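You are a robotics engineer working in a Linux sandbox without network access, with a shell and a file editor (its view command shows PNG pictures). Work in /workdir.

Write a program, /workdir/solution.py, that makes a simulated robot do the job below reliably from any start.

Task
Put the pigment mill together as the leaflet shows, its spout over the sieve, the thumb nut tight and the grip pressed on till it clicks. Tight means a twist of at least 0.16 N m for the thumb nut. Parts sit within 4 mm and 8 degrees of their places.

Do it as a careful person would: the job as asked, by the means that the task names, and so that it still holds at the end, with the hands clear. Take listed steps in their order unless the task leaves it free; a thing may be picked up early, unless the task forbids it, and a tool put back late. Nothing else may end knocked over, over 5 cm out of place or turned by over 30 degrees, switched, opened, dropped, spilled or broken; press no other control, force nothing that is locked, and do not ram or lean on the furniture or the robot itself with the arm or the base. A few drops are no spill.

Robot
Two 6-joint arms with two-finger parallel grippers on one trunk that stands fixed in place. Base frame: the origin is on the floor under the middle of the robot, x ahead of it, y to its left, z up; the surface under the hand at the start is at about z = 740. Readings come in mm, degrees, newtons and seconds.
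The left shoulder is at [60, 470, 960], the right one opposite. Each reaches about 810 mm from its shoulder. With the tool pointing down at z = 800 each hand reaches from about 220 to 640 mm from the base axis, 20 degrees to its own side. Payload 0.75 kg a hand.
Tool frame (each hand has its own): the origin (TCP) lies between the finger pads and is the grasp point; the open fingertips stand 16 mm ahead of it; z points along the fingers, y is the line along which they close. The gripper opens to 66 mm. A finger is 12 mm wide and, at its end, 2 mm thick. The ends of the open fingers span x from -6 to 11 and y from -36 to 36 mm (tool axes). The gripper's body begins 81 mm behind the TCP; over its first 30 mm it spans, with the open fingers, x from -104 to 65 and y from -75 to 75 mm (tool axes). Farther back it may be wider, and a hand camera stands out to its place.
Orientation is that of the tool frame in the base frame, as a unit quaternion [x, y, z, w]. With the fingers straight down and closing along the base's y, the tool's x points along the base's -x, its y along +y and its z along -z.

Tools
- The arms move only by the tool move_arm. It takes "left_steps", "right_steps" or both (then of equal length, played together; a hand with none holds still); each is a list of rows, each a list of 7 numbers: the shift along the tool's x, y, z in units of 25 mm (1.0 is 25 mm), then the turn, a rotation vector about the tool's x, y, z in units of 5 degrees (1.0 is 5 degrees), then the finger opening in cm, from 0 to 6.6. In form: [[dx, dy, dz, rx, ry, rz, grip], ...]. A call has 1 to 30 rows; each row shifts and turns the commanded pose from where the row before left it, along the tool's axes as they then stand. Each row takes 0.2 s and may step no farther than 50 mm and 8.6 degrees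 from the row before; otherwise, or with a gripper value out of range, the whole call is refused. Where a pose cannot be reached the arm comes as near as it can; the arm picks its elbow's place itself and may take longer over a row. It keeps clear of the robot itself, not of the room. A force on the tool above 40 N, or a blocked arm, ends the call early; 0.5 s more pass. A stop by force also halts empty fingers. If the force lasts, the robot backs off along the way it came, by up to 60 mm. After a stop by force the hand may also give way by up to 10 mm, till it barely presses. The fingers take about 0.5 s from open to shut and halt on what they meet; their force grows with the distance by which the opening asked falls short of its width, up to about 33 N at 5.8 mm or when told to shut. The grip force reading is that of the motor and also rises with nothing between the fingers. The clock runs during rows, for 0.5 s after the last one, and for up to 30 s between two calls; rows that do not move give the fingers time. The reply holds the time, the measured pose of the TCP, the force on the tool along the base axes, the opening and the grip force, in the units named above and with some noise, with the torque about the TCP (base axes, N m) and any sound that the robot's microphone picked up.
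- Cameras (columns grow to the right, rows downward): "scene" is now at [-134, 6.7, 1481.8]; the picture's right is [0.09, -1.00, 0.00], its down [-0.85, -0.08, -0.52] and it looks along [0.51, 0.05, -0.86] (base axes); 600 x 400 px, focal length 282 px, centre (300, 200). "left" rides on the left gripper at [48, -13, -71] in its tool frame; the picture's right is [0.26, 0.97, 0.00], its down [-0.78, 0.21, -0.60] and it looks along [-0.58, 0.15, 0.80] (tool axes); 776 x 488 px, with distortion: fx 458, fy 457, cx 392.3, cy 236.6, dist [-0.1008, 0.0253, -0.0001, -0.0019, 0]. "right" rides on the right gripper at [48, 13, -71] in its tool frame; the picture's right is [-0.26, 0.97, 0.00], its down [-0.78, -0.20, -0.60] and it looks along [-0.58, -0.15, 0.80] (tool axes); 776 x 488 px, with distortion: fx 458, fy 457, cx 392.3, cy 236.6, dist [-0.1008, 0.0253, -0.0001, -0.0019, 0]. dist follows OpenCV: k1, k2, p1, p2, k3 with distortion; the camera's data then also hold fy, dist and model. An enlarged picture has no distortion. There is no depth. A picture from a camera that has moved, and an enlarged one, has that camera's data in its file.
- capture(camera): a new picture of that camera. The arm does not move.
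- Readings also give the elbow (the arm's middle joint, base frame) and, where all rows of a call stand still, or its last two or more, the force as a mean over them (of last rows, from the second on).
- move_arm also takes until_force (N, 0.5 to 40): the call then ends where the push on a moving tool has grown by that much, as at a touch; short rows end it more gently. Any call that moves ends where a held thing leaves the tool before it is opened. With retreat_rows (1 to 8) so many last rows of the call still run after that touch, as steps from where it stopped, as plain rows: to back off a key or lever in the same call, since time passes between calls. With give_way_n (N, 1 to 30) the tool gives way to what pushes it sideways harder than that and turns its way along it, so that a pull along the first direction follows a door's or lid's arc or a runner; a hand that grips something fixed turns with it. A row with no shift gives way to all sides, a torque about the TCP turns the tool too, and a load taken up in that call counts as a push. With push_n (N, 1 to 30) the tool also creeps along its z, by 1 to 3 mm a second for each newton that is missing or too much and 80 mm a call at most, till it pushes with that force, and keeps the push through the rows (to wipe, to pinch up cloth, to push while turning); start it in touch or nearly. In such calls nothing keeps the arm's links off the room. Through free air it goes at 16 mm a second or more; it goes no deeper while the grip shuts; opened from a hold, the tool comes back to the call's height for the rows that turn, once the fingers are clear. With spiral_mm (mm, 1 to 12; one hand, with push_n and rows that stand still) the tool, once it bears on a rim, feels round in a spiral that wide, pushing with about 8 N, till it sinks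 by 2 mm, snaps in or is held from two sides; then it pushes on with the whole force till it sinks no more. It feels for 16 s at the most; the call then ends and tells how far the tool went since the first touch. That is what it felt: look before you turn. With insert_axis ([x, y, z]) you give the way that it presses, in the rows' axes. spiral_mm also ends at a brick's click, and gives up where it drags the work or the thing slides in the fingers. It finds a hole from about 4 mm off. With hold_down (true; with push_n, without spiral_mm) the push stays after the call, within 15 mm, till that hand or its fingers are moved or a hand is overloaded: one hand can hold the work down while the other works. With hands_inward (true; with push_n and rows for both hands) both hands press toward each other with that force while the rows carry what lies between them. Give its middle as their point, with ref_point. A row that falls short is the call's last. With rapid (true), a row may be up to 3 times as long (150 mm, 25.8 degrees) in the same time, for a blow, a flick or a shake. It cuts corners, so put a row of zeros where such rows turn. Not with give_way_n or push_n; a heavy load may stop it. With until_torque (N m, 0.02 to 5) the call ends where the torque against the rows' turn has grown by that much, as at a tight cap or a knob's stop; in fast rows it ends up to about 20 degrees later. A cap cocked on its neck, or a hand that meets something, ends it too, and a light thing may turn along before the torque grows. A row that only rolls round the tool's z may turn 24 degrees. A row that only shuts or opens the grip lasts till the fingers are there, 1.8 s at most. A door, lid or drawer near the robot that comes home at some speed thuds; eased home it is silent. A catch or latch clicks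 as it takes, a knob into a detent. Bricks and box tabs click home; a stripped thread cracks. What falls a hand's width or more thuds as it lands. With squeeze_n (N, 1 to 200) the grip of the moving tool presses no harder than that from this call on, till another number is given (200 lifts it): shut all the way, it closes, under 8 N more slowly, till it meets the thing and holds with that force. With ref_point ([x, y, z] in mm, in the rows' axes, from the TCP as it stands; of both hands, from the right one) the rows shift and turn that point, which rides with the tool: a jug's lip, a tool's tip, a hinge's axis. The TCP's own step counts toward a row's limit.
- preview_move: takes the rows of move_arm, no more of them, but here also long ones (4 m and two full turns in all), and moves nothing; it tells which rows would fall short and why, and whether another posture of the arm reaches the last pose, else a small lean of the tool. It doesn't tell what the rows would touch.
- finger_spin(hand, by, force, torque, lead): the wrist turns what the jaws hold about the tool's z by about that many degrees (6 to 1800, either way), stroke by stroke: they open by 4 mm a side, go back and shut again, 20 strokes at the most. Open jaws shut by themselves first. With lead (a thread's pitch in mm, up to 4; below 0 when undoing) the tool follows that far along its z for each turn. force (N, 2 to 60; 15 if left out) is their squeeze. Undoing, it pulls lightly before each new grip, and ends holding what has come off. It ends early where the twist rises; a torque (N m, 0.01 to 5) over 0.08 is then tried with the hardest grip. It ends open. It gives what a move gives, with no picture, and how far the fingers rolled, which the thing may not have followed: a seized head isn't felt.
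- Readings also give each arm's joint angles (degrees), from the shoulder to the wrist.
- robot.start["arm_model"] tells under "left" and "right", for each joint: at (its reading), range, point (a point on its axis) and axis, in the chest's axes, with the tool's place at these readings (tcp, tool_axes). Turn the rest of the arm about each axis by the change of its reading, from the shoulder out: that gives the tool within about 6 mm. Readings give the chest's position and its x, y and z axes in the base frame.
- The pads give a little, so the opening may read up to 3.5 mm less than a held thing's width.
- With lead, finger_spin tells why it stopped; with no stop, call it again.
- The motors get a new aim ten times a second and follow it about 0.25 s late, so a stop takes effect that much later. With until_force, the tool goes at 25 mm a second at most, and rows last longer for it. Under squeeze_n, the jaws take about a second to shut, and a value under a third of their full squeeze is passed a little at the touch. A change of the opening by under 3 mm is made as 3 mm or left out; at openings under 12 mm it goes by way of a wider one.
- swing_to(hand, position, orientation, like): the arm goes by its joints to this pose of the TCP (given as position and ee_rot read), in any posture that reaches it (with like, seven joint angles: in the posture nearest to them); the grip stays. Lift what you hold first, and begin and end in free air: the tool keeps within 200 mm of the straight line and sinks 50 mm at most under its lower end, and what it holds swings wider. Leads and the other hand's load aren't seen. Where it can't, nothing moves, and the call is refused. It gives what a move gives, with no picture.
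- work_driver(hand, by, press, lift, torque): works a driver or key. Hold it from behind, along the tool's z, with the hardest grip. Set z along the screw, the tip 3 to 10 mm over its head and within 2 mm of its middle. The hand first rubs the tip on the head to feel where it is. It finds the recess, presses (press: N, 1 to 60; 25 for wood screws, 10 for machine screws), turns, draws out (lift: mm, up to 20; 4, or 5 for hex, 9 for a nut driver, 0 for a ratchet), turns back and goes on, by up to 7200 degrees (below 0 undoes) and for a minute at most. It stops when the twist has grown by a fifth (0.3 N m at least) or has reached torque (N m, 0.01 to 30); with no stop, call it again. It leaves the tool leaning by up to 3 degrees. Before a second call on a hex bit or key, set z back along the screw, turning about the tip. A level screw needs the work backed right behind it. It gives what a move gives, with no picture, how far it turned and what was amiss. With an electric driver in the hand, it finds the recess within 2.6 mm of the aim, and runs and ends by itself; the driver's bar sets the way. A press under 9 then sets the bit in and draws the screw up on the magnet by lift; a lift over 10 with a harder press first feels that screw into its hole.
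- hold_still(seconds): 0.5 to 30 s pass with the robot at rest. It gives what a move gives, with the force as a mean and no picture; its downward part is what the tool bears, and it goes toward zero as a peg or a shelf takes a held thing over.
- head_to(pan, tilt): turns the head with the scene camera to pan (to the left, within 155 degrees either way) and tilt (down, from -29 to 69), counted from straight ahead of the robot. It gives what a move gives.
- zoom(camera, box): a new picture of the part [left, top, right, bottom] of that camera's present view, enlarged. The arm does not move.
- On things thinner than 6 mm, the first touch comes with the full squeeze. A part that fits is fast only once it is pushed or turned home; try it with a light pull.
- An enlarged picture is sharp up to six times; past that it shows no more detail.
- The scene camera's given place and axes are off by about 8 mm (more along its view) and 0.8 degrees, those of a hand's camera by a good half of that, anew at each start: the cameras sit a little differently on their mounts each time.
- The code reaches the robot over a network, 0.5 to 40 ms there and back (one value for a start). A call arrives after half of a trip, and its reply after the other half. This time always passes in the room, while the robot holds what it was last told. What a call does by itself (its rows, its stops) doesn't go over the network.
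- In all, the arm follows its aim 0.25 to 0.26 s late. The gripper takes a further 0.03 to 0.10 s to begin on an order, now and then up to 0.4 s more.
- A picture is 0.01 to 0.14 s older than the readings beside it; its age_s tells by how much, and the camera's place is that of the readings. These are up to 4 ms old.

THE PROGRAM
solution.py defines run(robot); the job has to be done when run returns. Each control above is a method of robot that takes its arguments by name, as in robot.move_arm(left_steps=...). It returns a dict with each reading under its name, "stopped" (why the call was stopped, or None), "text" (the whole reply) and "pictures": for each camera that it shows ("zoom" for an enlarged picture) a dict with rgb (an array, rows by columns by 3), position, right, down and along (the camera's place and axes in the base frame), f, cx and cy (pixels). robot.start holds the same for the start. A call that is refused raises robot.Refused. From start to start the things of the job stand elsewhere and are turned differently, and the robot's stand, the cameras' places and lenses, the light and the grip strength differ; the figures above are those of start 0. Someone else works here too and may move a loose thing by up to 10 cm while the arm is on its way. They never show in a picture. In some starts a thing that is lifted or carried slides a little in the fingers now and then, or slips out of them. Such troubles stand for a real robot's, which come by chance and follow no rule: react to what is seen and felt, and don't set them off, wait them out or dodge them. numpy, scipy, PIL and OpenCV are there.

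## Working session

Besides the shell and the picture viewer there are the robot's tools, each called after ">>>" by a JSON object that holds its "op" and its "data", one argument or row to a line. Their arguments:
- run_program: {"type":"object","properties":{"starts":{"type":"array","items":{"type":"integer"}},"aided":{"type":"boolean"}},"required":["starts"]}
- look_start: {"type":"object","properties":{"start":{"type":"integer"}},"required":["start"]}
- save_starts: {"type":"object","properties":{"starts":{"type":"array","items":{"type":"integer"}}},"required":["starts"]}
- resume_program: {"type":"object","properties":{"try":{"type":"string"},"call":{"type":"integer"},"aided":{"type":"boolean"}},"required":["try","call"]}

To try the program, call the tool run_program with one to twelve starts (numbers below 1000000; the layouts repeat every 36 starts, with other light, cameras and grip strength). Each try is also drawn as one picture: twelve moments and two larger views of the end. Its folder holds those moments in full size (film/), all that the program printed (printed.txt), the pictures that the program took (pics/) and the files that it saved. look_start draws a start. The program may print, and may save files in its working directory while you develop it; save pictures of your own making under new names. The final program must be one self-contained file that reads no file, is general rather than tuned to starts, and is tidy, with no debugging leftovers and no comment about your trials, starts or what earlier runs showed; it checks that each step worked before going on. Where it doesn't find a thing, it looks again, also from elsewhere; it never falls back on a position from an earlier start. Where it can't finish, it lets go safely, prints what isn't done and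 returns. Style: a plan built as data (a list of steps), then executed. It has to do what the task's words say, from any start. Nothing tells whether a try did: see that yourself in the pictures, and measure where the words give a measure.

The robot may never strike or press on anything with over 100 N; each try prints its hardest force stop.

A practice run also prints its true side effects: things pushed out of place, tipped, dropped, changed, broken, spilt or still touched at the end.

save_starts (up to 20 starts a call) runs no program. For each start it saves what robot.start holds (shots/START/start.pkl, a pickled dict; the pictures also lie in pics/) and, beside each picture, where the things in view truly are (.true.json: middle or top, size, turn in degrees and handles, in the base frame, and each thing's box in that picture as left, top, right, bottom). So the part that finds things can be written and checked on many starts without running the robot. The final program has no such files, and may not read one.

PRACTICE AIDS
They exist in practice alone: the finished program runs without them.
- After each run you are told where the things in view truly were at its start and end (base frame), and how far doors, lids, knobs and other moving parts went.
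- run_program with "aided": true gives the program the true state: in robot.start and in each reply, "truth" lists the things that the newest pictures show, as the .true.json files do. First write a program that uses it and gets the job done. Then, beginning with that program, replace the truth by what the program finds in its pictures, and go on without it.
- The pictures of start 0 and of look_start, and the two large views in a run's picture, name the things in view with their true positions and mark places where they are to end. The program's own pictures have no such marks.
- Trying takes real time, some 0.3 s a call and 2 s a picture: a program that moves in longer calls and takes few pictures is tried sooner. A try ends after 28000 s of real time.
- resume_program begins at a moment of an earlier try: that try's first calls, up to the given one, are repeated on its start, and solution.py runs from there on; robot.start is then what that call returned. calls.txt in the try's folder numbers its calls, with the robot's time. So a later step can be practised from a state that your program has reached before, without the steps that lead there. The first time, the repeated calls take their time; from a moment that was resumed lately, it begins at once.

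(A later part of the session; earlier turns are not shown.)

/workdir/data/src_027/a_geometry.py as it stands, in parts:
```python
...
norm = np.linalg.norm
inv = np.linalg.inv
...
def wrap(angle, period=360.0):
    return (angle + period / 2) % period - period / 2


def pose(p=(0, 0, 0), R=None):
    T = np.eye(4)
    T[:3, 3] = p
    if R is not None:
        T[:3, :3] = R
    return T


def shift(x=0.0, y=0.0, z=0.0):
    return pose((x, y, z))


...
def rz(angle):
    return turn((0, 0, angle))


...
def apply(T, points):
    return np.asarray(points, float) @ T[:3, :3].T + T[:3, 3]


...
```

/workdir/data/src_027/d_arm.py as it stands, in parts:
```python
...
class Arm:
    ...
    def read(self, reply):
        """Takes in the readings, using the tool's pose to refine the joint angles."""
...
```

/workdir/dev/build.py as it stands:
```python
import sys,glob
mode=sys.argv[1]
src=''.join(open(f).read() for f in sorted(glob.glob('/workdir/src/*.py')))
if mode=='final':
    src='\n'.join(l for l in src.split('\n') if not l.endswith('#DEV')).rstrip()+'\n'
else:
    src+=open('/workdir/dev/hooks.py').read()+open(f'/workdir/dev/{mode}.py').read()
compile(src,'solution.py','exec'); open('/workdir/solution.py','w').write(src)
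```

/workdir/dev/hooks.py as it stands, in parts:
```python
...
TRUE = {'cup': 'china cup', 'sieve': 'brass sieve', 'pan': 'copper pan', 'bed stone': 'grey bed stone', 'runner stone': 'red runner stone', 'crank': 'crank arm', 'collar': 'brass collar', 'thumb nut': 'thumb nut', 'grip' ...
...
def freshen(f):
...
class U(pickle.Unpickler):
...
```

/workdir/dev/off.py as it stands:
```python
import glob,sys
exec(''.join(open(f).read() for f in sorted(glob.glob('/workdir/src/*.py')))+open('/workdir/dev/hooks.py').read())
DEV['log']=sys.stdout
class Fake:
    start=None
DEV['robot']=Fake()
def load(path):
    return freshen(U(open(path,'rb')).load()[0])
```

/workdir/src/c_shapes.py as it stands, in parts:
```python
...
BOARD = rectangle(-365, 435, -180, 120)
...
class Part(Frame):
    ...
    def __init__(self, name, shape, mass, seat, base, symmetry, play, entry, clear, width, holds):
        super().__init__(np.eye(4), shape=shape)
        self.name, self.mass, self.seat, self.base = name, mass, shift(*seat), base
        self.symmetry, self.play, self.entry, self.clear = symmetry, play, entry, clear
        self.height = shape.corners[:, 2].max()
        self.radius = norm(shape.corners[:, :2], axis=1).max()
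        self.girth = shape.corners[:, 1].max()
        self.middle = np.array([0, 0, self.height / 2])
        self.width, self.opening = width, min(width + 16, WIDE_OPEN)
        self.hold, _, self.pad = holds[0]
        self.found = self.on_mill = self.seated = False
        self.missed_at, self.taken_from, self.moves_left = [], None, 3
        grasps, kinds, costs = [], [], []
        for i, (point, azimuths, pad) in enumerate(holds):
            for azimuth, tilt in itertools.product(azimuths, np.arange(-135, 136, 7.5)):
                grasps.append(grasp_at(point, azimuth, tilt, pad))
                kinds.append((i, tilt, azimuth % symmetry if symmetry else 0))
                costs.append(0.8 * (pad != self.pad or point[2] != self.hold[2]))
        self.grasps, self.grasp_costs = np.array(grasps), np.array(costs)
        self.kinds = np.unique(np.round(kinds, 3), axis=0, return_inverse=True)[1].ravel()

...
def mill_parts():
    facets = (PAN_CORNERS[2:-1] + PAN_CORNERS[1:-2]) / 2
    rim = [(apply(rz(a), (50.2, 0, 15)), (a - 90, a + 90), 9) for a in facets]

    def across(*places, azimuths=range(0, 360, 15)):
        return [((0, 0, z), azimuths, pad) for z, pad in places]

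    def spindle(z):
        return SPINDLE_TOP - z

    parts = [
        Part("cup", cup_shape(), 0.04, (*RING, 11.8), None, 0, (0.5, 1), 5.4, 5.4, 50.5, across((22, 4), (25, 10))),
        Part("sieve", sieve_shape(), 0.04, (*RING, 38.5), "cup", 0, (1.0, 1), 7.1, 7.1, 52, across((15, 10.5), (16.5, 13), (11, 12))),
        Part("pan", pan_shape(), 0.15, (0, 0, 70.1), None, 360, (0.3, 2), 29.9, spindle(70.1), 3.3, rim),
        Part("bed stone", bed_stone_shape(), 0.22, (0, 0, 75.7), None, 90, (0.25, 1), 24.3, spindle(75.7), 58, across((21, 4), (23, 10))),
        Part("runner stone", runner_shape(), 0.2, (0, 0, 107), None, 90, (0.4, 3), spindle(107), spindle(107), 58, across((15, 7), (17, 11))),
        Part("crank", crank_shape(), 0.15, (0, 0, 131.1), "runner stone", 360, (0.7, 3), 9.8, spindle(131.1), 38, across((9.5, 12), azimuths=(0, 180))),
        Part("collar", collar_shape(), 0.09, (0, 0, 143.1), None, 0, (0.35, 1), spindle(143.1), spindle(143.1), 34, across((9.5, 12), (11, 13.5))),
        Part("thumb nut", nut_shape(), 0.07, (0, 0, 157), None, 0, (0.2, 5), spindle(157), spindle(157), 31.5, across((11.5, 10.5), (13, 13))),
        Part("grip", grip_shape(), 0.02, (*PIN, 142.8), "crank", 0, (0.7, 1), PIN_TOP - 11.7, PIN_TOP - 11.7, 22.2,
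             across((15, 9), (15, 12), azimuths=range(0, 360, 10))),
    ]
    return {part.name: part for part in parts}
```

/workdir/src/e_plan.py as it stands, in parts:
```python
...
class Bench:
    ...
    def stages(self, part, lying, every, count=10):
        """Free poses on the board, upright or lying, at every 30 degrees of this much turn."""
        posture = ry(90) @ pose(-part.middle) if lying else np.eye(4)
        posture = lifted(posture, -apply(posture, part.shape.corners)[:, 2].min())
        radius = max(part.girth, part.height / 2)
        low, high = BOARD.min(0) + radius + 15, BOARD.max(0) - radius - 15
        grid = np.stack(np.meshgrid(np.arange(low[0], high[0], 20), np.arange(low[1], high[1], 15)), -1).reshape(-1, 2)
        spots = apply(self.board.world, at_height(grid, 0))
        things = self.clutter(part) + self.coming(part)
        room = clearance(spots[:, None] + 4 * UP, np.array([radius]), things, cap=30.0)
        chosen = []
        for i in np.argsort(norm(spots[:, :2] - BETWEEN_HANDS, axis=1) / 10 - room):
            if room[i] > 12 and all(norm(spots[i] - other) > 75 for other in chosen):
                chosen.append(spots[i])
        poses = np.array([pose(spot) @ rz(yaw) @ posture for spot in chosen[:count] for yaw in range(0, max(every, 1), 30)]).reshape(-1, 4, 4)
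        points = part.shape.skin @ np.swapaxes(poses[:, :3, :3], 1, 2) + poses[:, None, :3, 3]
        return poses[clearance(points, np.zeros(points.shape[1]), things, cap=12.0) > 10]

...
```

```bash
cd /workdir && python3 - <<'E'
import sys; sys.path.insert(0,'dev'); from ed import Ed
with Ed('src/c_shapes.py') as e:
    e.rep("spindle(131.1), 38, across((9.5, 12), azimuths=(0, 180))),","spindle(131.1), 38,\n             [((x, 0, 9.5), (0, 180), 12) for x in (0, -9, 9)]),")
    e.rep("costs.append(0.8 * (pad != self.pad or point[2] != self.hold[2]))","costs.append(0.8 * (pad != self.pad or not np.isclose(norm(point), norm(self.hold))))")
with Ed('src/e_plan.py') as e:
    e.rep("        low, high = BOARD.min(0) + radius + 15, BOARD.max(0) - radius - 15\n","        inset = min(radius + 15, 42)\n        low, high = BOARD.min(0) + inset, BOARD.max(0) - inset\n")
E
export OMP_NUM_THREADS=1 OPENBLAS_NUM_THREADS=1
(for c in 303 309 400 410 411; do python3 dev/dry.py $c 1 far; done > /tmp/d0.txt 2>&1 &) ; for c in 402 403 404 301 302; do python3 dev/dry.py $c 1 far; done > /tmp/d1.txt 2>&1; sleep 20; cat /tmp/d0.txt /tmp/d1.txt | cut -c1-250; for c in 9 101 1061; do python3 dev/moved.py $c 1 x; done | cut -c1-200
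```

```text
303 (574, -100) 37s routes 12 shoves 0 OK
309 (574, -100) 43s routes 11 shoves 0 OK
400 (574, -150) 40s routes 12 shoves 0 OK
410 (574, 0) 28s routes 11 shoves 0 OK
411 (574, -150) 37s routes 15 shoves 0 FAIL
     [0 0s 31] TROUBLE place (, 'pan') the pan could not be brought into a good grip  [([613.0, 163.0, 763.0], 0), ([387.0, -584.0, 753.0], 85)]
     [0 0s 37] TROUBLE place (, 'pan') the pan could not be brought into a good grip  [([613.0, 163.0, 763.0], 0), ([387.0, -584.0, 753.0], 85)]
402 (574, -100) 47s routes 11 shoves 0 OK
403 (574, -150) 49s routes 15 shoves 0 FAIL
     [0 0s 38] TROUBLE place (, 'pan') the pan could not be brought into a good grip  [([605.0, 146.0, 763.0], 0), ([365.0, -297.0, 753.0], 85)]
     [0 0s 49] TROUBLE place (, 'pan') the pan could not be brought into a good grip  [([605.0, 146.0, 763.0], 0), ([365.0, -297.0, 753.0], 85)]
404 (574, -50) 28s routes 18 shoves 0 FAIL
     [0 0s 24] TROUBLE place (, 'crank') the crank could not be brought into a good grip  [([639.0, -320.0, 780.0], 0), ([387.0, -483.0, 753.0], 85)]
     [0 0s 28] TROUBLE place (, 'crank') the crank could not be brought into a good grip  [([639.0, -320.0, 780.0], 0), ([387.0, -483.0, 753.0], 85)]
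301 (574, 0) 46s routes 11 shoves 0 OK
302 (574, 150) 52s routes 13 shoves 1 OK
OK 9 (524.0, -50.0) crank [ 676. -328.  758.] rel [318. 152.   6.] lean 0 reach 632 10s routes ['18.32', '3.37'] shoves 0
FAIL 101 (524.0, 0.0) crank [ 671. -312.  758.] rel [352. 147.   6.] lean 0 reach 631 3s routes [] shoves 0 no hand can get at the crank 
OK 1061 (474.0, 0.0) crank [ 620. -309.  758.] rel [349. 146.   6.] lean 0 reach 583 4s routes ['11.44', '0.98'] shoves 0
```

```bash
cd /workdir && cat dev/sum.py; cat > dev/end.py <<'E'
# end state of aided runs from the last checkpoint: python3 dev/end.py 027
exec(open('/workdir/dev/off.py').read())
for r in sorted(sum((glob.glob(f'runs/{a}*') for a in sys.argv[1:]),[])):
    if not os.path.exists(r+'/ck_14.pkl'): print(r[5:],'unfinished'); continue
    f,_,T=U(open(r+'/ck_14.pkl','rb')).load(); f=freshen(f)
    if 'mill stand' not in T: continue
    s=T['mill stand']; S=pose(s['centre'])@rz(s['yaw'])@shift(-40,0,-83); out=[]
    for n,p in f.parts.items():
        t=T[TRUE[n]]; c=p.shape.corners; d=apply(inv(S),t['centre'])-apply(p.seat,(c.min(0)+c.max(0))/2)
        out.append(f"{n[:4]} {norm(d):.1f}/{wrap(t['yaw']-s['yaw'],p.symmetry) if p.symmetry else 0:.0f}/{t['tilt']}")
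    print(r[5:],*out)
E
python3 dev/end.py 025 026 027 | grep -v unfin
```

```text
import sys,re,glob
for d in sorted(glob.glob(f'runs/{sys.argv[1]}_start*')):
    L=open(d+'/log.txt').read().split('\n'); print('==',d,L[-2][:22])
    for l in L:
        if 'TROUBLE' in l or 'Traceback' in l or 'fell short' in l: print('  ',l[:200])
        elif 'REPLY' in l and 'torque grew' not in l and 'snap' not in l: print('  ',l[:160])
    print('   stirs',sum('stirred' in l for l in L),'heights',sum('] height' in l for l in L),'thread',sum('] thread' in l for l in L),'push',[re.search(r'push (\S+)',l)[1] for l in L if '] push' in l and l.endswith('True')],'routes',[float(re.search(r' ([\d.]+) \[\(',l)[1]) for l in L if '] route' in l])
026_start36 cup 1.4/0/0 siev 2.3/0/0 pan 0.6/0/0 bed  0.4/0/0 runn 1.0/1/0 cran 1.2/0/0 coll 1.4/0/0 thum 0.6/0/0 grip 1.1/0/0
026_start38 cup 2.4/0/0 siev 1.7/0/0 pan 1.4/1/0 bed  1.1/0/0 runn 1.0/0/0 cran 1.2/0/0 coll 1.0/0/0 thum 0.6/0/0 grip 1.1/0/0
026_start39 cup 1.3/0/0 siev 1.3/0/0 pan 1.3/0/0 bed  1.5/1/0 runn 1.4/-2/0 cran 1.1/0/0 coll 1.0/0/0 thum 0.6/0/0 grip 0.6/0/0
026_start48 cup 1.3/0/0 siev 1.1/0/0 pan 1.4/0/0 bed  1.1/0/0 runn 1.0/1/0 cran 1.2/0/0 coll 0.1/0/0 thum 0.6/0/0 grip 1.2/0/0
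026_start49 cup 1.3/0/0 siev 1.3/0/0 pan 1.2/0/0 bed  1.1/0/0 runn 0.1/1/0 cran 0.4/1/0 coll 0.1/0/0 thum 0.6/0/0 grip 0.6/0/0
026_start54 cup 1.4/0/0 siev 1.7/0/0 pan 1.2/0/0 bed  1.5/0/0 runn 1.0/0/0 cran 1.1/0/0 coll 0.1/0/0 thum 0.6/0/0 grip 0.6/0/0
026_start79 cup 1.7/0/0 siev 3.1/0/0 pan 1.2/1/0 bed  0.4/0/0 runn 1.4/1/0 cran 1.1/1/0 coll 1.0/0/0 thum 0.6/0/0 grip 1.6/0/0
027_start50 cup 1.7/0/0 siev 2.4/0/0 pan 1.2/0/0 bed  1.1/0/0 runn 1.0/1/0 cran 1.1/1/0 coll 1.0/0/0 thum 0.6/0/0 grip 1.9/0/0
027_start51 cup 0.5/0/0 siev 1.1/0/0 pan 0.6/1/0 bed  0.4/0/0 runn 1.4/1/0 cran 2.1/1/0 coll 1.0/0/0 thum 0.6/0/0 grip 2.0/0/0
027_start81 cup 1.3/0/0 siev 2.2/0/0 pan 0.6/0/0 bed  1.5/0/0 runn 1.4/0/0 cran 2.1/0/0 coll 1.0/0/0 thum 0.6/0/0 grip 2.0/0/0
027_start82 cup 1.1/0/0 siev 2.1/0/0 pan 1.6/0/0 bed  1.1/0/0 runn 1.4/1/0 cran 2.5/0/0 coll 1.0/0/0 thum 0.6/0/0 grip 2.6/0/0
027_start83 cup 2.3/0/0 siev 1.4/0/0 pan 1.0/0/0 bed  1.1/0/0 runn 1.0/1/0 cran 1.1/1/0 coll 0.1/0/0 thum 0.6/0/0 grip 2.6/0/0
027_start89 cup 1.0/0/0 siev 1.4/0/0 pan 1.6/0/0 bed  1.3/0/0 runn 1.7/1/0 cran 2.0/1/0 coll 0.7/0/0 thum 0.9/0/0 grip 3.1/0/0
```

```bash
cd /workdir && python3 - <<'E'
exec(open('/workdir/dev/off.py').read())
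np.set_printoptions(precision=1)
for r in sorted(glob.glob('runs/02[67]*')):
    if not os.path.exists(r+'/ck_14.pkl'): continue
    out=[]
    for k,ns in ((10,['crank']),(11,['crank']),(12,['crank']),(14,['crank','grip','sieve','cup'])):
        f,_,T=U(open(r+f'/ck_{k}.pkl','rb')).load(); f=freshen(f)
        s=T['mill stand']; S=pose(s['centre'])@rz(s['yaw'])@shift(-40,0,-83)
        for n in ns:
            p=f.parts[n]; t=T[TRUE[n]]; c=p.shape.corners; d=apply(inv(S),t['centre'])-apply(p.seat,(c.min(0)+c.max(0))/2)
            out.append(f"{n[:2]}{k} {d[:2 if k<14 else 3]}{'' if n!='crank' else int(t['yaw']-s['yaw'])}")
    print(r[5:],s['yaw'],*out)
E
grep -h "square\|SEATED crank" runs/027_start89/log.txt runs/027_start82/log.txt | cut -c1-220
```

```text
026_start36 -90.0 cr10 [-0.6  1. ]0 cr11 [-0.6  1. ]0 cr12 [-1.6  2. ]0 cr14 [-0.6  1.  -0.1]0 gr14 [-0.4  1.  -0.1] si14 [-2.3  0.   0.5] cu14 [-1.3  0.   0.4]
026_start38 -90.0 cr10 [0.4 1. ]0 cr11 [0.4 1. ]0 cr12 [0.4 1. ]1 cr14 [-0.6  1.  -0.1]0 gr14 [-0.4  1.  -0.1] si14 [-1.3  1.   0.5] cu14 [-1.3  2.   0.4]
026_start39 -90.0 cr10 [-0.6  1. ]0 cr11 [-0.6  1. ]0 cr12 [-0.6  1. ]0 cr14 [ 0.4  1.  -0.1]0 gr14 [ 0.6  0.  -0.1] si14 [0.7 1.  0.5] cu14 [0.7 1.  0.4]
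026_start48 -90.0 cr10 [0.4 0. ]0 cr11 [0.4 0. ]0 cr12 [ 0.4 -1. ]0 cr14 [-0.6 -1.  -0.1]0 gr14 [ 0.6 -1.  -0.1] si14 [-0.3 -1.   0.5] cu14 [ 0.7 -1.   0.4]
026_start49 -90.0 cr10 [0.4 1. ]1 cr11 [0.4 1. ]1 cr12 [0.4 0. ]1 cr14 [ 0.4  0.  -0.1]1 gr14 [ 0.6  0.  -0.1] si14 [0.7 1.  0.5] cu14 [0.7 1.  0.4]
026_start54 -90.0 cr10 [0.4 1. ]0 cr11 [0.4 1. ]0 cr12 [0.4 1. ]0 cr14 [ 0.4  1.  -0.1]0 gr14 [ 0.6  0.  -0.1] si14 [-1.3  1.   0.5] cu14 [-1.3  0.   0.4]
026_start79 -90.0 cr10 [0.4 1. ]1 cr11 [0.4 1. ]1 cr12 [0.4 1. ]1 cr14 [ 0.4  1.  -0.1]1 gr14 [ 1.6  0.  -0.1] si14 [-2.3  2.   0.5] cu14 [-1.3  1.   0.4]
027_start50 -90.0 cr10 [0.4 0. ]1 cr11 [0.4 0. ]1 cr12 [0.4 1. ]1 cr14 [ 0.4  1.  -0.1]1 gr14 [ 1.6  1.  -0.1] si14 [-1.3  2.   0.5] cu14 [-1.3  1.   0.4]
027_start51 -90.0 cr10 [-0.6 -1. ]1 cr11 [-0.6 -1. ]1 cr12 [-0.6 -1. ]1 cr14 [-0.6 -2.  -0.1]1 gr14 [-0.4 -2.  -0.1] si14 [-0.3  1.   0.5] cu14 [-0.3  0.   0.4]
027_start81 -90.0 cr10 [-0.6  1. ]0 cr11 [-0.6  1. ]0 cr12 [-0.6  2. ]0 cr14 [-0.6  2.  -0.1]0 gr14 [-0.4  2.  -0.1] si14 [0.7 2.  0.5] cu14 [0.7 1.  0.4]
027_start82 -90.0 cr10 [0.4 1. ]0 cr11 [0.4 1. ]0 cr12 [1.4 2. ]0 cr14 [ 1.4  2.  -0.1]0 gr14 [ 1.6  2.  -0.1] si14 [-0.3  2.   0.5] cu14 [-0.3  1.   0.4]
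027_start83 -90.0 cr10 [ 1.4 -1. ]1 cr11 [ 1.4 -1. ]1 cr12 [ 0.4 -2. ]1 cr14 [ 0.4 -1.  -0.1]1 gr14 [ 1.6 -2.  -0.1] si14 [-1.3  0.   0.5] cu14 [-2.3  0.   0.4]
027_start89 -91.0 cr10 [0.4 1. ]0 cr11 [0.4 1. ]0 cr12 [ 0.4 -2. ]0 cr14 [ 0.5 -2.  -0.1]1 gr14 [ 0.6 -3.1 -0.1] si14 [-1.3 -0.2  0.5] cu14 [-0.3  0.8  0.4]
[302 453s 721] square 1.481338754146211
[306 456s 729] square 0.16166806529019093
[353 514s 810] square -0.9721509807373659
[357 518s 820] square -0.006535620839948617
[362 522s 829] SEATED crank [ 0.65 -0.18  0.13  0.29 -0.25  0.02] true [-16.   1. 149.] yaw 0 tilt 0 | mine [-16.15   0.56 149.31] yaw 0.0 tilt 0.4
[368 475s 724] square 0.06216767921161812
[419 534s 814] square -1.7473346377553836
[423 538s 822] square 0.17385748946094035
[428 542s 833] SEATED crank [ 1.16 -0.95 -0.31  0.46 -0.05 -0.15] true [-16.   1. 149.] yaw 0 tilt 0 | mine [-15.32   1.18 148.93] yaw -0.2 tilt 0.5
```

```bash
cd /workdir && python3 dev/build.py e1 && cp -r src data/src_028
df -h /workdir | tail -1
```

```text
/dev/vda        252G  9.3G   72G  12% /
```

>>> {"op": "run_program", "data": {
  "starts": [52,73,77,80,74,75,76,78,84,85],
  "aided": true
}}

```text
start 52: the program ran to its end; ended at 1072 s after 787 calls; force stops 0; side effects: none; picture: runs/028_start52/film.png
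truly, at the start (base frame, mm): china cup middle [331.0, -330.0, 769.0], turned 43.0 degrees; brass sieve middle [301.0, -53.0, 762.0], turned -88.0 degrees; copper pan middle [519.0, 357.0, 763.0], turned -90.0 degrees; grey bed stone middle [388.0, 327.0, 768.0], turned 104.0 degrees; red runner stone middle [625.0, 322.0, 757.0], turned 146.0 degrees; crank arm middle [539.0, -203.0, 780.0], turned -90.0 degrees; brass collar middle [523.0, 194.0, 759.0], turned 127.0 degrees; thumb nut middle [566.0, 90.0, 760.0], turned 119.0 degrees; wooden grip middle [244.0, -105.0, 753.0], turned -33.0 degrees; mill stand middle [474.0, 50.0, 835.0], turned -90.0 degrees; mill work board middle [444.0, 55.0, 751.0], turned -90.0 degrees; mill leaflet middle [710.0, 39.0, 873.0], turned -89.0 degrees
truly, at the end (base frame, mm): china cup middle [475.0, 2.0, 781.0], turned -78.0 degrees; brass sieve middle [476.0, 3.0, 801.0], turned -162.0 degrees; copper pan middle [475.0, 76.0, 833.0], turned -90.0 degrees; grey bed stone middle [476.0, 89.0, 843.0], turned 180.0 degrees; red runner stone middle [476.0, 90.0, 876.0], turned 91.0 degrees; crank arm middle [476.0, 106.0, 901.0], turned -90.0 degrees; brass collar middle [476.0, 89.0, 902.0], turned 126.0 degrees; thumb nut middle [475.0, 89.0, 917.0], turned -174.0 degrees; wooden grip middle [476.0, 167.0, 920.0], turned -42.0 degrees
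The mill is put together.

start 73: the program ran to its end; ended at 1294 s after 860 calls; force stops 0; side effects: none; picture: runs/028_start73/film.png
truly, at the start (base frame, mm): china cup middle [513.0, -335.0, 769.0], turned 41.0 degrees; brass sieve middle [421.0, -208.0, 762.0], turned -89.0 degrees; copper pan middle [619.0, 307.0, 763.0], turned -90.0 degrees; grey bed stone middle [511.0, 328.0, 768.0], turned 132.0 degrees; red runner stone middle [463.0, 174.0, 769.0], turned 55.0 degrees; crank arm middle [639.0, -253.0, 780.0], turned -90.0 degrees; brass collar middle [712.0, 279.0, 747.0], turned 80.0 degrees; thumb nut middle [493.0, -151.0, 760.0], turned 60.0 degrees; wooden grip middle [413.0, -266.0, 765.0], turned 8.0 degrees; mill work board middle [544.0, 5.0, 751.0], turned -90.0 degrees; mill stand middle [574.0, 0.0, 835.0], turned -90.0 degrees
truly, at the end (base frame, mm): china cup middle [573.0, -47.0, 781.0], turned 131.0 degrees; brass sieve middle [573.0, -47.0, 801.0], turned -180.0 degrees; copper pan middle [575.0, 27.0, 833.0], turned -91.0 degrees; grey bed stone middle [575.0, 41.0, 843.0], turned 179.0 degrees; red runner stone middle [575.0, 41.0, 876.0], turned 2.0 degrees; crank arm middle [576.0, 58.0, 901.0], turned -90.0 degrees; brass collar middle [575.0, 41.0, 902.0], turned 16.0 degrees; thumb nut middle [575.0, 41.0, 917.0], turned -16.0 degrees; wooden grip middle [576.0, 119.0, 920.0], turned 175.0 degrees
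Could not put the crank on the runner stone: the crank does not go on.
The mill is put together.

start 77: the program ran to its end; ended at 1301 s after 843 calls; force stops 0; side effects: none; picture: runs/028_start77/film.png
truly, at the start (base frame, mm): china cup middle [413.0, -71.0, 769.0], turned -5.0 degrees; brass sieve middle [477.0, -271.0, 762.0], turned 96.0 degrees; copper pan middle [664.0, 351.0, 763.0], turned 161.0 degrees; grey bed stone middle [483.0, 335.0, 768.0], turned 46.0 degrees; red runner stone middle [610.0, 471.0, 765.0], turned 97.0 degrees; crank arm middle [639.0, -203.0, 780.0], turned -90.0 degrees; brass collar middle [489.0, 198.0, 759.0], turned -1.0 degrees; thumb nut middle [455.0, -140.0, 760.0], turned -43.0 degrees; wooden grip middle [494.0, -418.0, 753.0], turned 83.0 degrees; mill work board middle [544.0, 55.0, 751.0], turned -90.0 degrees; mill stand middle [574.0, 50.0, 835.0], turned -90.0 degrees; blue work t-shirt middle [582.0, 602.0, 784.0], its own corners (two of the hem, then the upper outer ends) [[676.0, 610.0, 744.0], [572.0, 583.0, 742.0], [663.0, 731.0, 752.0], [651.0, 543.0, 741.0]], the middle of its top edge [472.0, 634.0, 744.0], 12% lying open
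truly, at the end (base frame, mm): china cup middle [575.0, 2.0, 781.0], turned -79.0 degrees; brass sieve middle [575.0, 3.0, 801.0], turned 156.0 degrees; copper pan middle [576.0, 76.0, 833.0], turned -90.0 degrees; grey bed stone middle [576.0, 89.0, 843.0], turned 90.0 degrees; red runner stone middle [576.0, 90.0, 876.0], turned 0.0 degrees; crank arm middle [576.0, 106.0, 901.0], turned -90.0 degrees; brass collar middle [576.0, 89.0, 902.0], turned -76.0 degrees; thumb nut middle [575.0, 89.0, 917.0], turned -165.0 degrees; wooden grip middle [576.0, 168.0, 920.0], turned 155.0 degrees
Could not put the crank on the runner stone: the crank does not go on.
The mill is put together.

start 80: the program ran to its end; ended at 1095 s after 772 calls; force stops 0; side effects: none; picture: runs/028_start80/film.png
truly, at the start (base frame, mm): china cup middle [359.0, -384.0, 769.0], turned -47.0 degrees; brass sieve middle [436.0, -581.0, 762.0], turned 6.0 degrees; copper pan middle [621.0, 144.0, 760.0], turned 43.0 degrees; grey bed stone middle [445.0, 147.0, 768.0], turned 4.0 degrees; red runner stone middle [387.0, 67.0, 769.0], turned -177.0 degrees; crank arm middle [539.0, -453.0, 780.0], turned -90.0 degrees; brass collar middle [522.0, -34.0, 759.0], turned 149.0 degrees; thumb nut middle [316.0, -584.0, 760.0], turned 72.0 degrees; wooden grip middle [562.0, -240.0, 765.0], turned 129.0 degrees; mill stand middle [474.0, -200.0, 835.0], turned -90.0 degrees; mill work board middle [444.0, -195.0, 751.0], turned -90.0 degrees; mill leaflet middle [739.0, -257.0, 873.0], turned -96.0 degrees; blue work t-shirt middle [482.0, 353.0, 784.0], its own corners (two of the hem, then the upper outer ends) [[576.0, 361.0, 744.0], [471.0, 334.0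, 742.0], [563.0, 481.0, 752.0], [551.0, 293.0, 741.0]], the middle of its top edge [372.0, 384.0, 744.0], 12% lying open
truly, at the end (base frame, mm): china cup middle [474.0, -247.0, 781.0], turned 162.0 degrees; brass sieve middle [473.0, -248.0, 801.0], turned 67.0 degrees; copper pan middle [475.0, -172.0, 833.0], turned -90.0 degrees; grey bed stone middle [475.0, -159.0, 843.0], turned 179.0 degrees; red runner stone middle [475.0, -159.0, 876.0], turned -180.0 degrees; crank arm middle [475.0, -143.0, 901.0], turned -90.0 degrees; brass collar middle [475.0, -159.0, 902.0], turned -32.0 degrees; thumb nut middle [474.0, -159.0, 917.0], turned 30.0 degrees; wooden grip middle [475.0, -81.0, 920.0], turned 125.0 degrees; blue work t-shirt middle [482.0, 353.0, 784.0], its own corners (two of the hem, then the upper outer ends) [[576.0, 361.0, 744.0], [471.0, 334.0, 742.0], [563.0, 481.0, 752.0], [551.0, 293.0, 741.0]], the middle of its top edge [372.0, 384.0, 744.0], 12% lying open
Could not put the cup into the ring: the cup is not where it was.
The mill is put together.

start 74: the program ran to its end; ended at 1084 s after 782 calls; force stops 0; side effects: none; picture: runs/028_start74/film.png
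truly, at the start (base frame, mm): china cup middle [380.0, -162.0, 769.0], turned -105.0 degrees; brass sieve middle [333.0, -89.0, 758.0], turned -87.0 degrees; copper pan middle [601.0, 373.0, 763.0], turned 158.0 degrees; grey bed stone middle [407.0, 337.0, 768.0], turned -175.0 degrees; red runner stone middle [468.0, 420.0, 765.0], turned 98.0 degrees; crank arm middle [589.0, -253.0, 780.0], turned -90.0 degrees; brass collar middle [413.0, 240.0, 759.0], turned -107.0 degrees; thumb nut middle [451.0, -269.0, 760.0], turned 36.0 degrees; wooden grip middle [444.0, -149.0, 765.0], turned 160.0 degrees; mill stand middle [524.0, 0.0, 835.0], turned -90.0 degrees; mill work board middle [494.0, 5.0, 751.0], turned -90.0 degrees
truly, at the end (base frame, mm): china cup middle [525.0, -49.0, 781.0], turned 15.0 degrees; brass sieve middle [525.0, -49.0, 801.0], turned 108.0 degrees; copper pan middle [525.0, 27.0, 833.0], turned -90.0 degrees; grey bed stone middle [525.0, 41.0, 843.0], turned 90.0 degrees; red runner stone middle [525.0, 40.0, 876.0], turned -1.0 degrees; crank arm middle [525.0, 57.0, 901.0], turned -90.0 degrees; brass collar middle [525.0, 41.0, 902.0], turned 163.0 degrees; thumb nut middle [525.0, 40.0, 917.0], turned -116.0 degrees; wooden grip middle [526.0, 119.0, 920.0], turned -168.0 degrees
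Could not put the sieve on the cup: the sieve is not where it was.
The mill is put together.

start 75: the program ran to its end; ended at 1040 s after 656 calls; force stops 0; side effects: none; picture: runs/028_start75/film.png
truly, at the start (base frame, mm): china cup middle [350.0, 1.0, 769.0], turned -25.0 degrees; brass sieve middle [280.0, 130.0, 757.0], turned -163.0 degrees; copper pan middle [550.0, 522.0, 763.0], turned 9.0 degrees; grey bed stone middle [356.0, 554.0, 768.0], turned 87.0 degrees; red runner stone middle [416.0, 409.0, 769.0], turned 172.0 degrees; crank arm middle [539.0, -103.0, 780.0], turned -90.0 degrees; brass collar middle [434.0, 515.0, 759.0], turned 0.0 degrees; thumb nut middle [361.0, 87.0, 760.0], turned 35.0 degrees; wooden grip middle [310.0, -169.0, 765.0], turned -110.0 degrees; mill stand middle [474.0, 150.0, 835.0], turned -90.0 degrees; mill work board middle [444.0, 155.0, 751.0], turned -90.0 degrees; mill leaflet middle [732.0, 137.0, 873.0], turned -88.0 degrees; blue work t-shirt middle [482.0, 702.0, 784.0], its own corners (two of the hem, then the upper outer ends) [[576.0, 710.0, 744.0], [472.0, 683.0, 742.0], [563.0, 831.0, 752.0], [551.0, 643.0, 741.0]], the middle of its top edge [372.0, 734.0, 744.0], 12% lying open
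truly, at the end (base frame, mm): china cup middle [476.0, 101.0, 781.0], turned -52.0 degrees; brass sieve middle [476.0, 101.0, 801.0], turned 16.0 degrees; copper pan middle [475.0, 177.0, 833.0], turned -91.0 degrees; grey bed stone middle [476.0, 190.0, 843.0], turned 0.0 degrees; red runner stone middle [475.0, 190.0, 876.0], turned -179.0 degrees; crank arm middle [475.0, 207.0, 901.0], turned -90.0 degrees; brass collar middle [475.0, 190.0, 902.0], turned 29.0 degrees; thumb nut middle [475.0, 190.0, 917.0], turned 48.0 degrees; wooden grip middle [475.0, 269.0, 920.0], turned -133.0 degrees
The mill is put together.

start 76: the program ran to its end; ended at 1049 s after 794 calls; force stops 0; side effects: none; picture: runs/028_start76/film.png
truly, at the start (base frame, mm): china cup middle [332.0, -371.0, 769.0], turned -118.0 degrees; brass sieve middle [466.0, -256.0, 762.0], turned -75.0 degrees; copper pan middle [600.0, 337.0, 763.0], turned -171.0 degrees; grey bed stone middle [545.0, 145.0, 768.0], turned -165.0 degrees; red runner stone middle [409.0, 143.0, 769.0], turned 0.0 degrees; crank arm middle [539.0, -253.0, 780.0], turned -90.0 degrees; brass collar middle [423.0, 239.0, 759.0], turned 1.0 degrees; thumb nut middle [465.0, -325.0, 760.0], turned -104.0 degrees; wooden grip middle [646.0, -309.0, 753.0], turned 148.0 degrees; mill stand middle [474.0, 0.0, 835.0], turned -90.0 degrees; mill work board middle [444.0, 5.0, 751.0], turned -90.0 degrees; mill leaflet middle [721.0, 27.0, 873.0], turned -86.0 degrees; blue work t-shirt middle [482.0, 552.0, 784.0], its own corners (two of the hem, then the upper outer ends) [[576.0, 560.0, 744.0], [472.0, 533.0, 742.0], [563.0, 681.0, 752.0], [551.0, 493.0, 741.0]], the middle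 of its top edge [372.0, 584.0, 744.0], 12% lying open
truly, at the end (base frame, mm): china cup middle [476.0, -49.0, 781.0], turned 61.0 degrees; brass sieve middle [476.0, -49.0, 801.0], turned -31.0 degrees; copper pan middle [475.0, 27.0, 833.0], turned -90.0 degrees; grey bed stone middle [475.0, 39.0, 843.0], turned -89.0 degrees; red runner stone middle [475.0, 38.0, 876.0], turned 91.0 degrees; crank arm middle [474.0, 54.0, 901.0], turned -88.0 degrees; brass collar middle [475.0, 39.0, 902.0], turned -90.0 degrees; thumb nut middle [475.0, 39.0, 917.0], turned 172.0 degrees; wooden grip middle [472.0, 116.0, 920.0], turned 30.0 degrees; blue work t-shirt middle [482.0, 552.0, 784.0], its own corners (two of the hem, then the upper outer ends) [[576.0, 560.0, 743.0], [472.0, 533.0, 742.0], [563.0, 681.0, 752.0], [551.0, 493.0, 741.0]], the middle of its top edge [372.0, 584.0, 744.0], 12% lying open
Could not put the cup into the ring: the cup is not where it was.
Could not put the bed stone on the post: the left arm was stopped: stopped in row 9 (left hand): the held thing left the tool; the commanded pose is now the measured one.
The mill is put together.

start 78: the program ran to its end; ended at 1018 s after 652 calls; force stops 0; side effects: none; picture: runs/028_start78/film.png
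truly, at the start (base frame, mm): china cup middle [368.0, -339.0, 769.0], turned -113.0 degrees; brass sieve middle [656.0, -280.0, 758.0], turned -112.0 degrees; copper pan middle [624.0, 375.0, 763.0], turned -102.0 degrees; grey bed stone middle [452.0, 467.0, 765.0], turned 73.0 degrees; red runner stone middle [455.0, 297.0, 769.0], turned 110.0 degrees; crank arm middle [589.0, -203.0, 780.0], turned -90.0 degrees; brass collar middle [594.0, 232.0, 759.0], turned 7.0 degrees; thumb nut middle [439.0, -217.0, 760.0], turned 134.0 degrees; wooden grip middle [379.0, -30.0, 765.0], turned 21.0 degrees; mill work board middle [494.0, 55.0, 751.0], turned -90.0 degrees; mill stand middle [524.0, 50.0, 835.0], turned -90.0 degrees
truly, at the end (base frame, mm): china cup middle [524.0, 4.0, 781.0], turned 98.0 degrees; brass sieve middle [525.0, 5.0, 801.0], turned -39.0 degrees; copper pan middle [523.0, 79.0, 833.0], turned -89.0 degrees; grey bed stone middle [523.0, 92.0, 843.0], turned -89.0 degrees; red runner stone middle [523.0, 91.0, 876.0], turned -179.0 degrees; crank arm middle [523.0, 107.0, 901.0], turned -89.0 degrees; brass collar middle [523.0, 92.0, 902.0], turned -19.0 degrees; thumb nut middle [523.0, 91.0, 917.0], turned 46.0 degrees; wooden grip middle [521.0, 169.0, 920.0], turned 44.0 degrees
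The mill is put together.

start 84: the program ran to its end; ended at 973 s after 714 calls; force stops 0; side effects: none; picture: runs/028_start84/film.png
truly, at the start (base frame, mm): china cup middle [364.0, -381.0, 769.0], turned 28.0 degrees; brass sieve middle [328.0, -241.0, 762.0], turned 28.0 degrees; copper pan middle [569.0, 347.0, 763.0], turned -28.0 degrees; grey bed stone middle [394.0, 375.0, 768.0], turned -80.0 degrees; red runner stone middle [397.0, 242.0, 769.0], turned -108.0 degrees; crank arm middle [539.0, -253.0, 780.0], turned -90.0 degrees; brass collar middle [406.0, 148.0, 759.0], turned -26.0 degrees; thumb nut middle [278.0, -386.0, 755.0], turned 91.0 degrees; wooden grip middle [474.0, -214.0, 765.0], turned -132.0 degrees; mill stand middle [474.0, 0.0, 835.0], turned -90.0 degrees; mill work board middle [444.0, 5.0, 751.0], turned -90.0 degrees
truly, at the end (base frame, mm): china cup middle [476.0, -48.0, 781.0], turned -106.0 degrees; brass sieve middle [476.0, -48.0, 801.0], turned -78.0 degrees; copper pan middle [474.0, 27.0, 833.0], turned -90.0 degrees; grey bed stone middle [475.0, 39.0, 843.0], turned 180.0 degrees; red runner stone middle [475.0, 39.0, 876.0], turned -179.0 degrees; crank arm middle [475.0, 56.0, 901.0], turned -89.0 degrees; brass collar middle [476.0, 39.0, 902.0], turned -114.0 degrees; thumb nut middle [475.0, 40.0, 917.0], turned 131.0 degrees; wooden grip middle [474.0, 117.0, 920.0], turned -126.0 degrees; blue work t-shirt middle [482.0, 553.0, 784.0], its own corners (two of the hem, then the upper outer ends) [[576.0, 561.0, 744.0], [471.0, 534.0, 742.0], [563.0, 681.0, 752.0], [551.0, 493.0, 741.0]], the middle of its top edge [372.0, 584.0, 744.0], 12% lying open
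The mill is put together.

start 85: the program ran to its end; ended at 808 s after 727 calls; force stops 0; side effects: none; picture: runs/028_start85/film.png
truly, at the start (base frame, mm): china cup middle [318.0, -202.0, 769.0], turned -153.0 degrees; brass sieve middle [307.0, 10.0, 762.0], turned -121.0 degrees; copper pan middle [507.0, 254.0, 763.0], turned 105.0 degrees; grey bed stone middle [388.0, 370.0, 768.0], turned 5.0 degrees; red runner stone middle [357.0, 230.0, 769.0], turned 116.0 degrees; crank arm middle [539.0, -253.0, 780.0], turned -90.0 degrees; brass collar middle [344.0, 145.0, 759.0], turned -165.0 degrees; thumb nut middle [314.0, -86.0, 760.0], turned 107.0 degrees; wooden grip middle [442.0, -378.0, 765.0], turned -107.0 degrees; mill stand middle [474.0, 0.0, 835.0], turned -90.0 degrees; mill work board middle [444.0, 5.0, 751.0], turned -90.0 degrees; mill leaflet middle [736.0, -15.0, 873.0], turned -84.0 degrees; blue work t-shirt middle [482.0, 552.0, 784.0], its own corners (two of the hem, then the upper outer ends) [[576.0, 560.0, 744.0], [472.0, 533.0, 742.0], [563.0, 681.0, 752.0], [551.0, 493.0, 741.0]], the middle of its top edge [372.0, 584.0, 744.0], 12% lying open
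truly, at the end (base frame, mm): china cup middle [475.0, -48.0, 781.0], turned 12.0 degrees; brass sieve middle [475.0, -47.0, 801.0], turned 149.0 degrees; copper pan middle [475.0, 26.0, 833.0], turned -90.0 degrees; grey bed stone middle [475.0, 40.0, 843.0], turned -90.0 degrees; red runner stone middle [474.0, 39.0, 876.0], turned 180.0 degrees; crank arm middle [474.0, 55.0, 901.0], turned -90.0 degrees; brass collar middle [474.0, 39.0, 902.0], turned 70.0 degrees; thumb nut middle [337.0, 57.0, 760.0], turned -121.0 degrees; wooden grip middle [361.0, -6.0, 765.0], turned -45.0 degrees; blue work t-shirt middle [482.0, 552.0, 784.0], its own corners (two of the hem, then the upper outer ends) [[576.0, 560.0, 744.0], [472.0, 533.0, 742.0], [563.0, 681.0, 752.0], [551.0, 493.0, 741.0]], the middle of its top edge [372.0, 584.0, 744.0], 12% lying open
Could not put the bed stone on the post: the bed stone is not where it was.
Could not screw the thumb nut tight: the left arm was stopped: stopped in row 8 (left hand): the held thing left the tool; the commanded pose is now the measured one.
Could not screw the thumb nut tight: the thumb nut is not seen in the hand.
Could not screw the thumb nut tight: no hand can get at the thumb nut.
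Could not screw the thumb nut tight: no hand can get at the thumb nut.
Could not screw the thumb nut tight: no hand can get at the thumb nut.
Could not screw the thumb nut tight: no hand can get at the thumb nut.
Could not screw the thumb nut tight: no hand can get at the thumb nut.
Could not screw the thumb nut tight: no hand can get at the thumb nut.
Could not screw the thumb nut tight: no hand can get at the thumb nut.
Not done: screw the thumb nut tight; press the grip on till it clicks; take the hands away.
```

```bash
cd /workdir && n=$(grep -n "route thumb nut" runs/028_start85/log.txt | head -1 | cut -d: -f1) && tail -n +$n runs/028_start85/log.txt | grep -v "settle\|slid \[" | cut -c1-230 | head -50
```

```text
[539 647s 988] route thumb nut 0.65 [(0.65, 'left')] [[320.0, -83.0, 752.0], [481.0, 43.0, 909.0]]
[539 647s 988]  grasp left z [ 0.2  -0.31 -0.93] -> [ 0.33 -0.19 -0.92] q [65.64 51.02 66.88 -2.42 40.97  9.86] [47.26 36.64 62.67 -5.2  59.73 17.7 ] skew 0.0
[541 655s 993] #168 spot thumb nut 0.82 [ 0.91 -0.26 -0.23 -0.54 -0.64 -1.46]
[541 655s 993]    true [ 126. -160.    8.] yaw -164 tilt 0 | mine [ 125.65 -160.76    8.37] yaw 76.9 tilt 0.0
[543 656s 995] #169 spot thumb nut 0.8 [-0.29 -0.17  0.42  0.07  0.12 -0.42]
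[543 656s 995]    true [ 126. -160.    8.] yaw -164 tilt 0 | mine [ 125.82 -161.03    8.78] yaw 76.4 tilt 0.1
[545 660s 998] width 31.0
[547 662s 1001] #170 hand thumb nut 0.77 [-0.24  0.21  0.24  0.    0.08 -0.14]
[548 665s 1005] REPLY move_arm stopped in row 8 (left hand): the held thing left the tool; the commanded pose is now the measured one ['stopped in row 8 (left hand): the held thing left the tool; the commanded pose is now the meas
[549 666s 1005] TROUBLE screw_on (<<run_path>.Fitter object at 0x7f6fbf9ba120>, 'thumb nut') the left arm was stopped: stopped in row 8 (left hand): the held thing left the tool; the commanded pose is now the measured one 
[554 676s 1012] CHECKPOINT trouble554 554
[569 676s 1017] confirm grip 0.08 [-0.92 -1.45  0.04 -0.01 -2.02  1.85]
[569 676s 1021] find thumb nut 0.6 [410.36 -77.51 764.28] 36.0 
[569 676s 1022] find grip 0.8 [366.8   -3.64 764.8 ] 85.0 
[569 676s 1024] route thumb nut 1.74 [(1.74, 'right')] [[415.0, -78.0, 757.0], [481.0, 43.0, 909.0]]
[569 676s 1024]  grasp right z [ 0.02  0.19 -0.98] -> [ 0.21  0.57 -0.79] q [  46.03   41.19   84.62    9.99   46.12 -117.45] [ 46.44  42.49  57.85  19.78  46.56 -32.66] skew 0.0
[571 686s 1030] #172 spot thumb nut 0.61 [-1.86  1.55 -4.6   4.3  12.96  0.86]
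[571 686s 1030]    true [120. -72.  14.] yaw 17 tilt 158 | mine [119.03 -71.46   8.75] yaw 78.1 tilt 22.3
[573 688s 1033] #173 spot thumb nut 0.51 [ 0.1  -0.41  0.79 -0.39 -0.29  0.68]
[573 688s 1033]    true [120. -72.  14.] yaw 17 tilt 158 | mine [119.42 -71.41   9.53] yaw 78.9 tilt 22.6
[575 692s 1036] width 30.7
[577 694s 1040] #174 hand thumb nut 0.46 [-0.14  0.21 -1.55  0.48 -2.09  0.04]
[579 705s 1052] watch 2.87 hidden 0.25 sight [ 0.89 -0.39 -0.24] dist 260.0
[583 710s 1060] #175 hand thumb nut 0.44 [-0.07 -0.42  0.41  0.18  0.3  -0.64]
[583 710s 1061] #176 measure thumb nut [0.43 0.32 0.52 0.49 0.58 0.45] [ 0.24  1.21 -1.17  0.44  0.1  -0.03] [-0.37  1.   -1.04 -0.19 -0.36 -0.23] [-0.02 -0.46  0.76  0.09  0.9  -0.57] [-0.26 -0.37 -0.    0.   -0.   -0.01]
[583 710s 1061]  align [ -2.71  -1.54 -13.64   0.34   0.31   0.  ] surprise [ 0.79  1.64 -1.74 -0.54  0.02  0.39] true [ -1.   3. 199.] yaw -66 tilt 178 | mine [ -1.59   2.7  194.18] yaw -4.8 tilt 0.5
[588 715s 1068] #179 measure thumb nut [0.38 0.22 0.58 0.42 0.49 0.4 ] [-0.35 -0.67  0.68 -0.23 -0.1   0.15] [ 0.14 -0.68  0.48  0.18  0.06  0.23] [ 0.08 -0.21  0.61  0.37  1.01  0.14] [ 0.01 -0.   -0.    0.   -0.    0.01]
[588 715s 1068] #182 hand thumb nut 0.61 [21.    1.47 19.42 -2.06 -0.2  -2.18]
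[588 715s 1070] #183 measure thumb nut [0.59 0.21 0.22 0.31 0.55 0.4 ] [-0.44 -0.48  0.73 -0.39 -0.18  0.07] [ 0.46 -0.1   0.53  0.11  0.11  0.06] [21.12  1.49 19.13 -2.52 -0.01 -2.78] [-0.03  0.06 -0.    0.   -0.    0.01]
[588 715s 1070]  align [ 3.13  6.41 27.05  0.27 -0.14  0.  ] surprise [ -3.91  -5.56 -27.17  -0.21   0.17   3.79] true [  1.   1. 185.] yaw -66 tilt 178 | mine [  6.36  -3.14 153.51] yaw -1.0 tilt 0.3
[593 721s 1078] #186 measure thumb nut [0.14 0.37 0.04 0.   0.57 0.42] [-0.07  0.27  0.    0.1   0.04 -0.08] [-0.32 -0.83 -0.19  0.04 -0.02  0.25] [-0.09 -0.3   0.59 -3.8   2.98  3.03] [ 0.06 -0.03 -0.    0.   -0.    0.01]
[593 721s 1079] #189 hand thumb nut 0.28 [12.65  1.33 19.11  0.17 -0.25  2.22]
[593 721s 1082] #190 measure thumb nut [0.14 0.31 0.06 0.   0.58 0.43] [ 0.24  0.55 -0.19  0.13  0.17 -0.07] [-0.13 -0.54 -0.17 -0.    0.01  0.17] [ 0.08 -0.9   0.86 -3.64  0.57  2.76] [ 0.07 -0.01 -0.    0.   -0.    0.01]
[593 721s 1082] TROUBLE screw_on (<<run_path>.Fitter object at 0x7f6fbf9ba120>, 'thumb nut') the thumb nut is not seen in the hand 
[598 732s 1092] #193 hand thumb nut 0.28 [13.76  0.87 17.16  1.67  3.24 -0.32]
[601 738s 1101] #194 hand thumb nut 0.28 [-14.62  -0.02 -10.39   3.15  -2.74  -2.33]
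[608 754s 1113] CHECKPOINT trouble608 608
[623 754s 1118] confirm thumb nut 0.18 [-0.37 -0.53 -0.48 -1.14 -0.21  0.91]
[623 754s 1120] find thumb nut 0.73 [342.55  59.61 760.47] 179.0 
[623 754s 1125] TROUBLE screw_on (<<run_path>.Fitter object at 0x7f6fbf9ba120>, 'thumb nut') no hand can get at the thumb nut 
[625 764s 1130] CHECKPOINT trouble625 625
[640 764s 1142] TROUBLE screw_on (<<run_path>.Fitter object at 0x7f6fbf9ba120>, 'thumb nut') no hand can get at the thumb nut 
[642 771s 1146] CHECKPOINT trouble642 642
[657 771s 1158] TROUBLE screw_on (<<run_path>.Fitter object at 0x7f6fbf9ba120>, 'thumb nut') no hand can get at the thumb nut 
[659 779s 1162] CHECKPOINT trouble659 659
[674 779s 1174] TROUBLE screw_on (<<run_path>.Fitter object at 0x7f6fbf9ba120>, 'thumb nut') no hand can get at the thumb nut 
[676 787s 1178] CHECKPOINT trouble676 676
[691 787s 1188] TROUBLE screw_on (<<run_path>.Fitter object at 0x7f6fbf9ba120>, 'thumb nut') no hand can get at the thumb nut 
[693 794s 1192] CHECKPOINT trouble693 693
[708 794s 1202] TROUBLE screw_on (<<run_path>.Fitter object at 0x7f6fbf9ba120>, 'thumb nut') no hand can get at the thumb nut 
```

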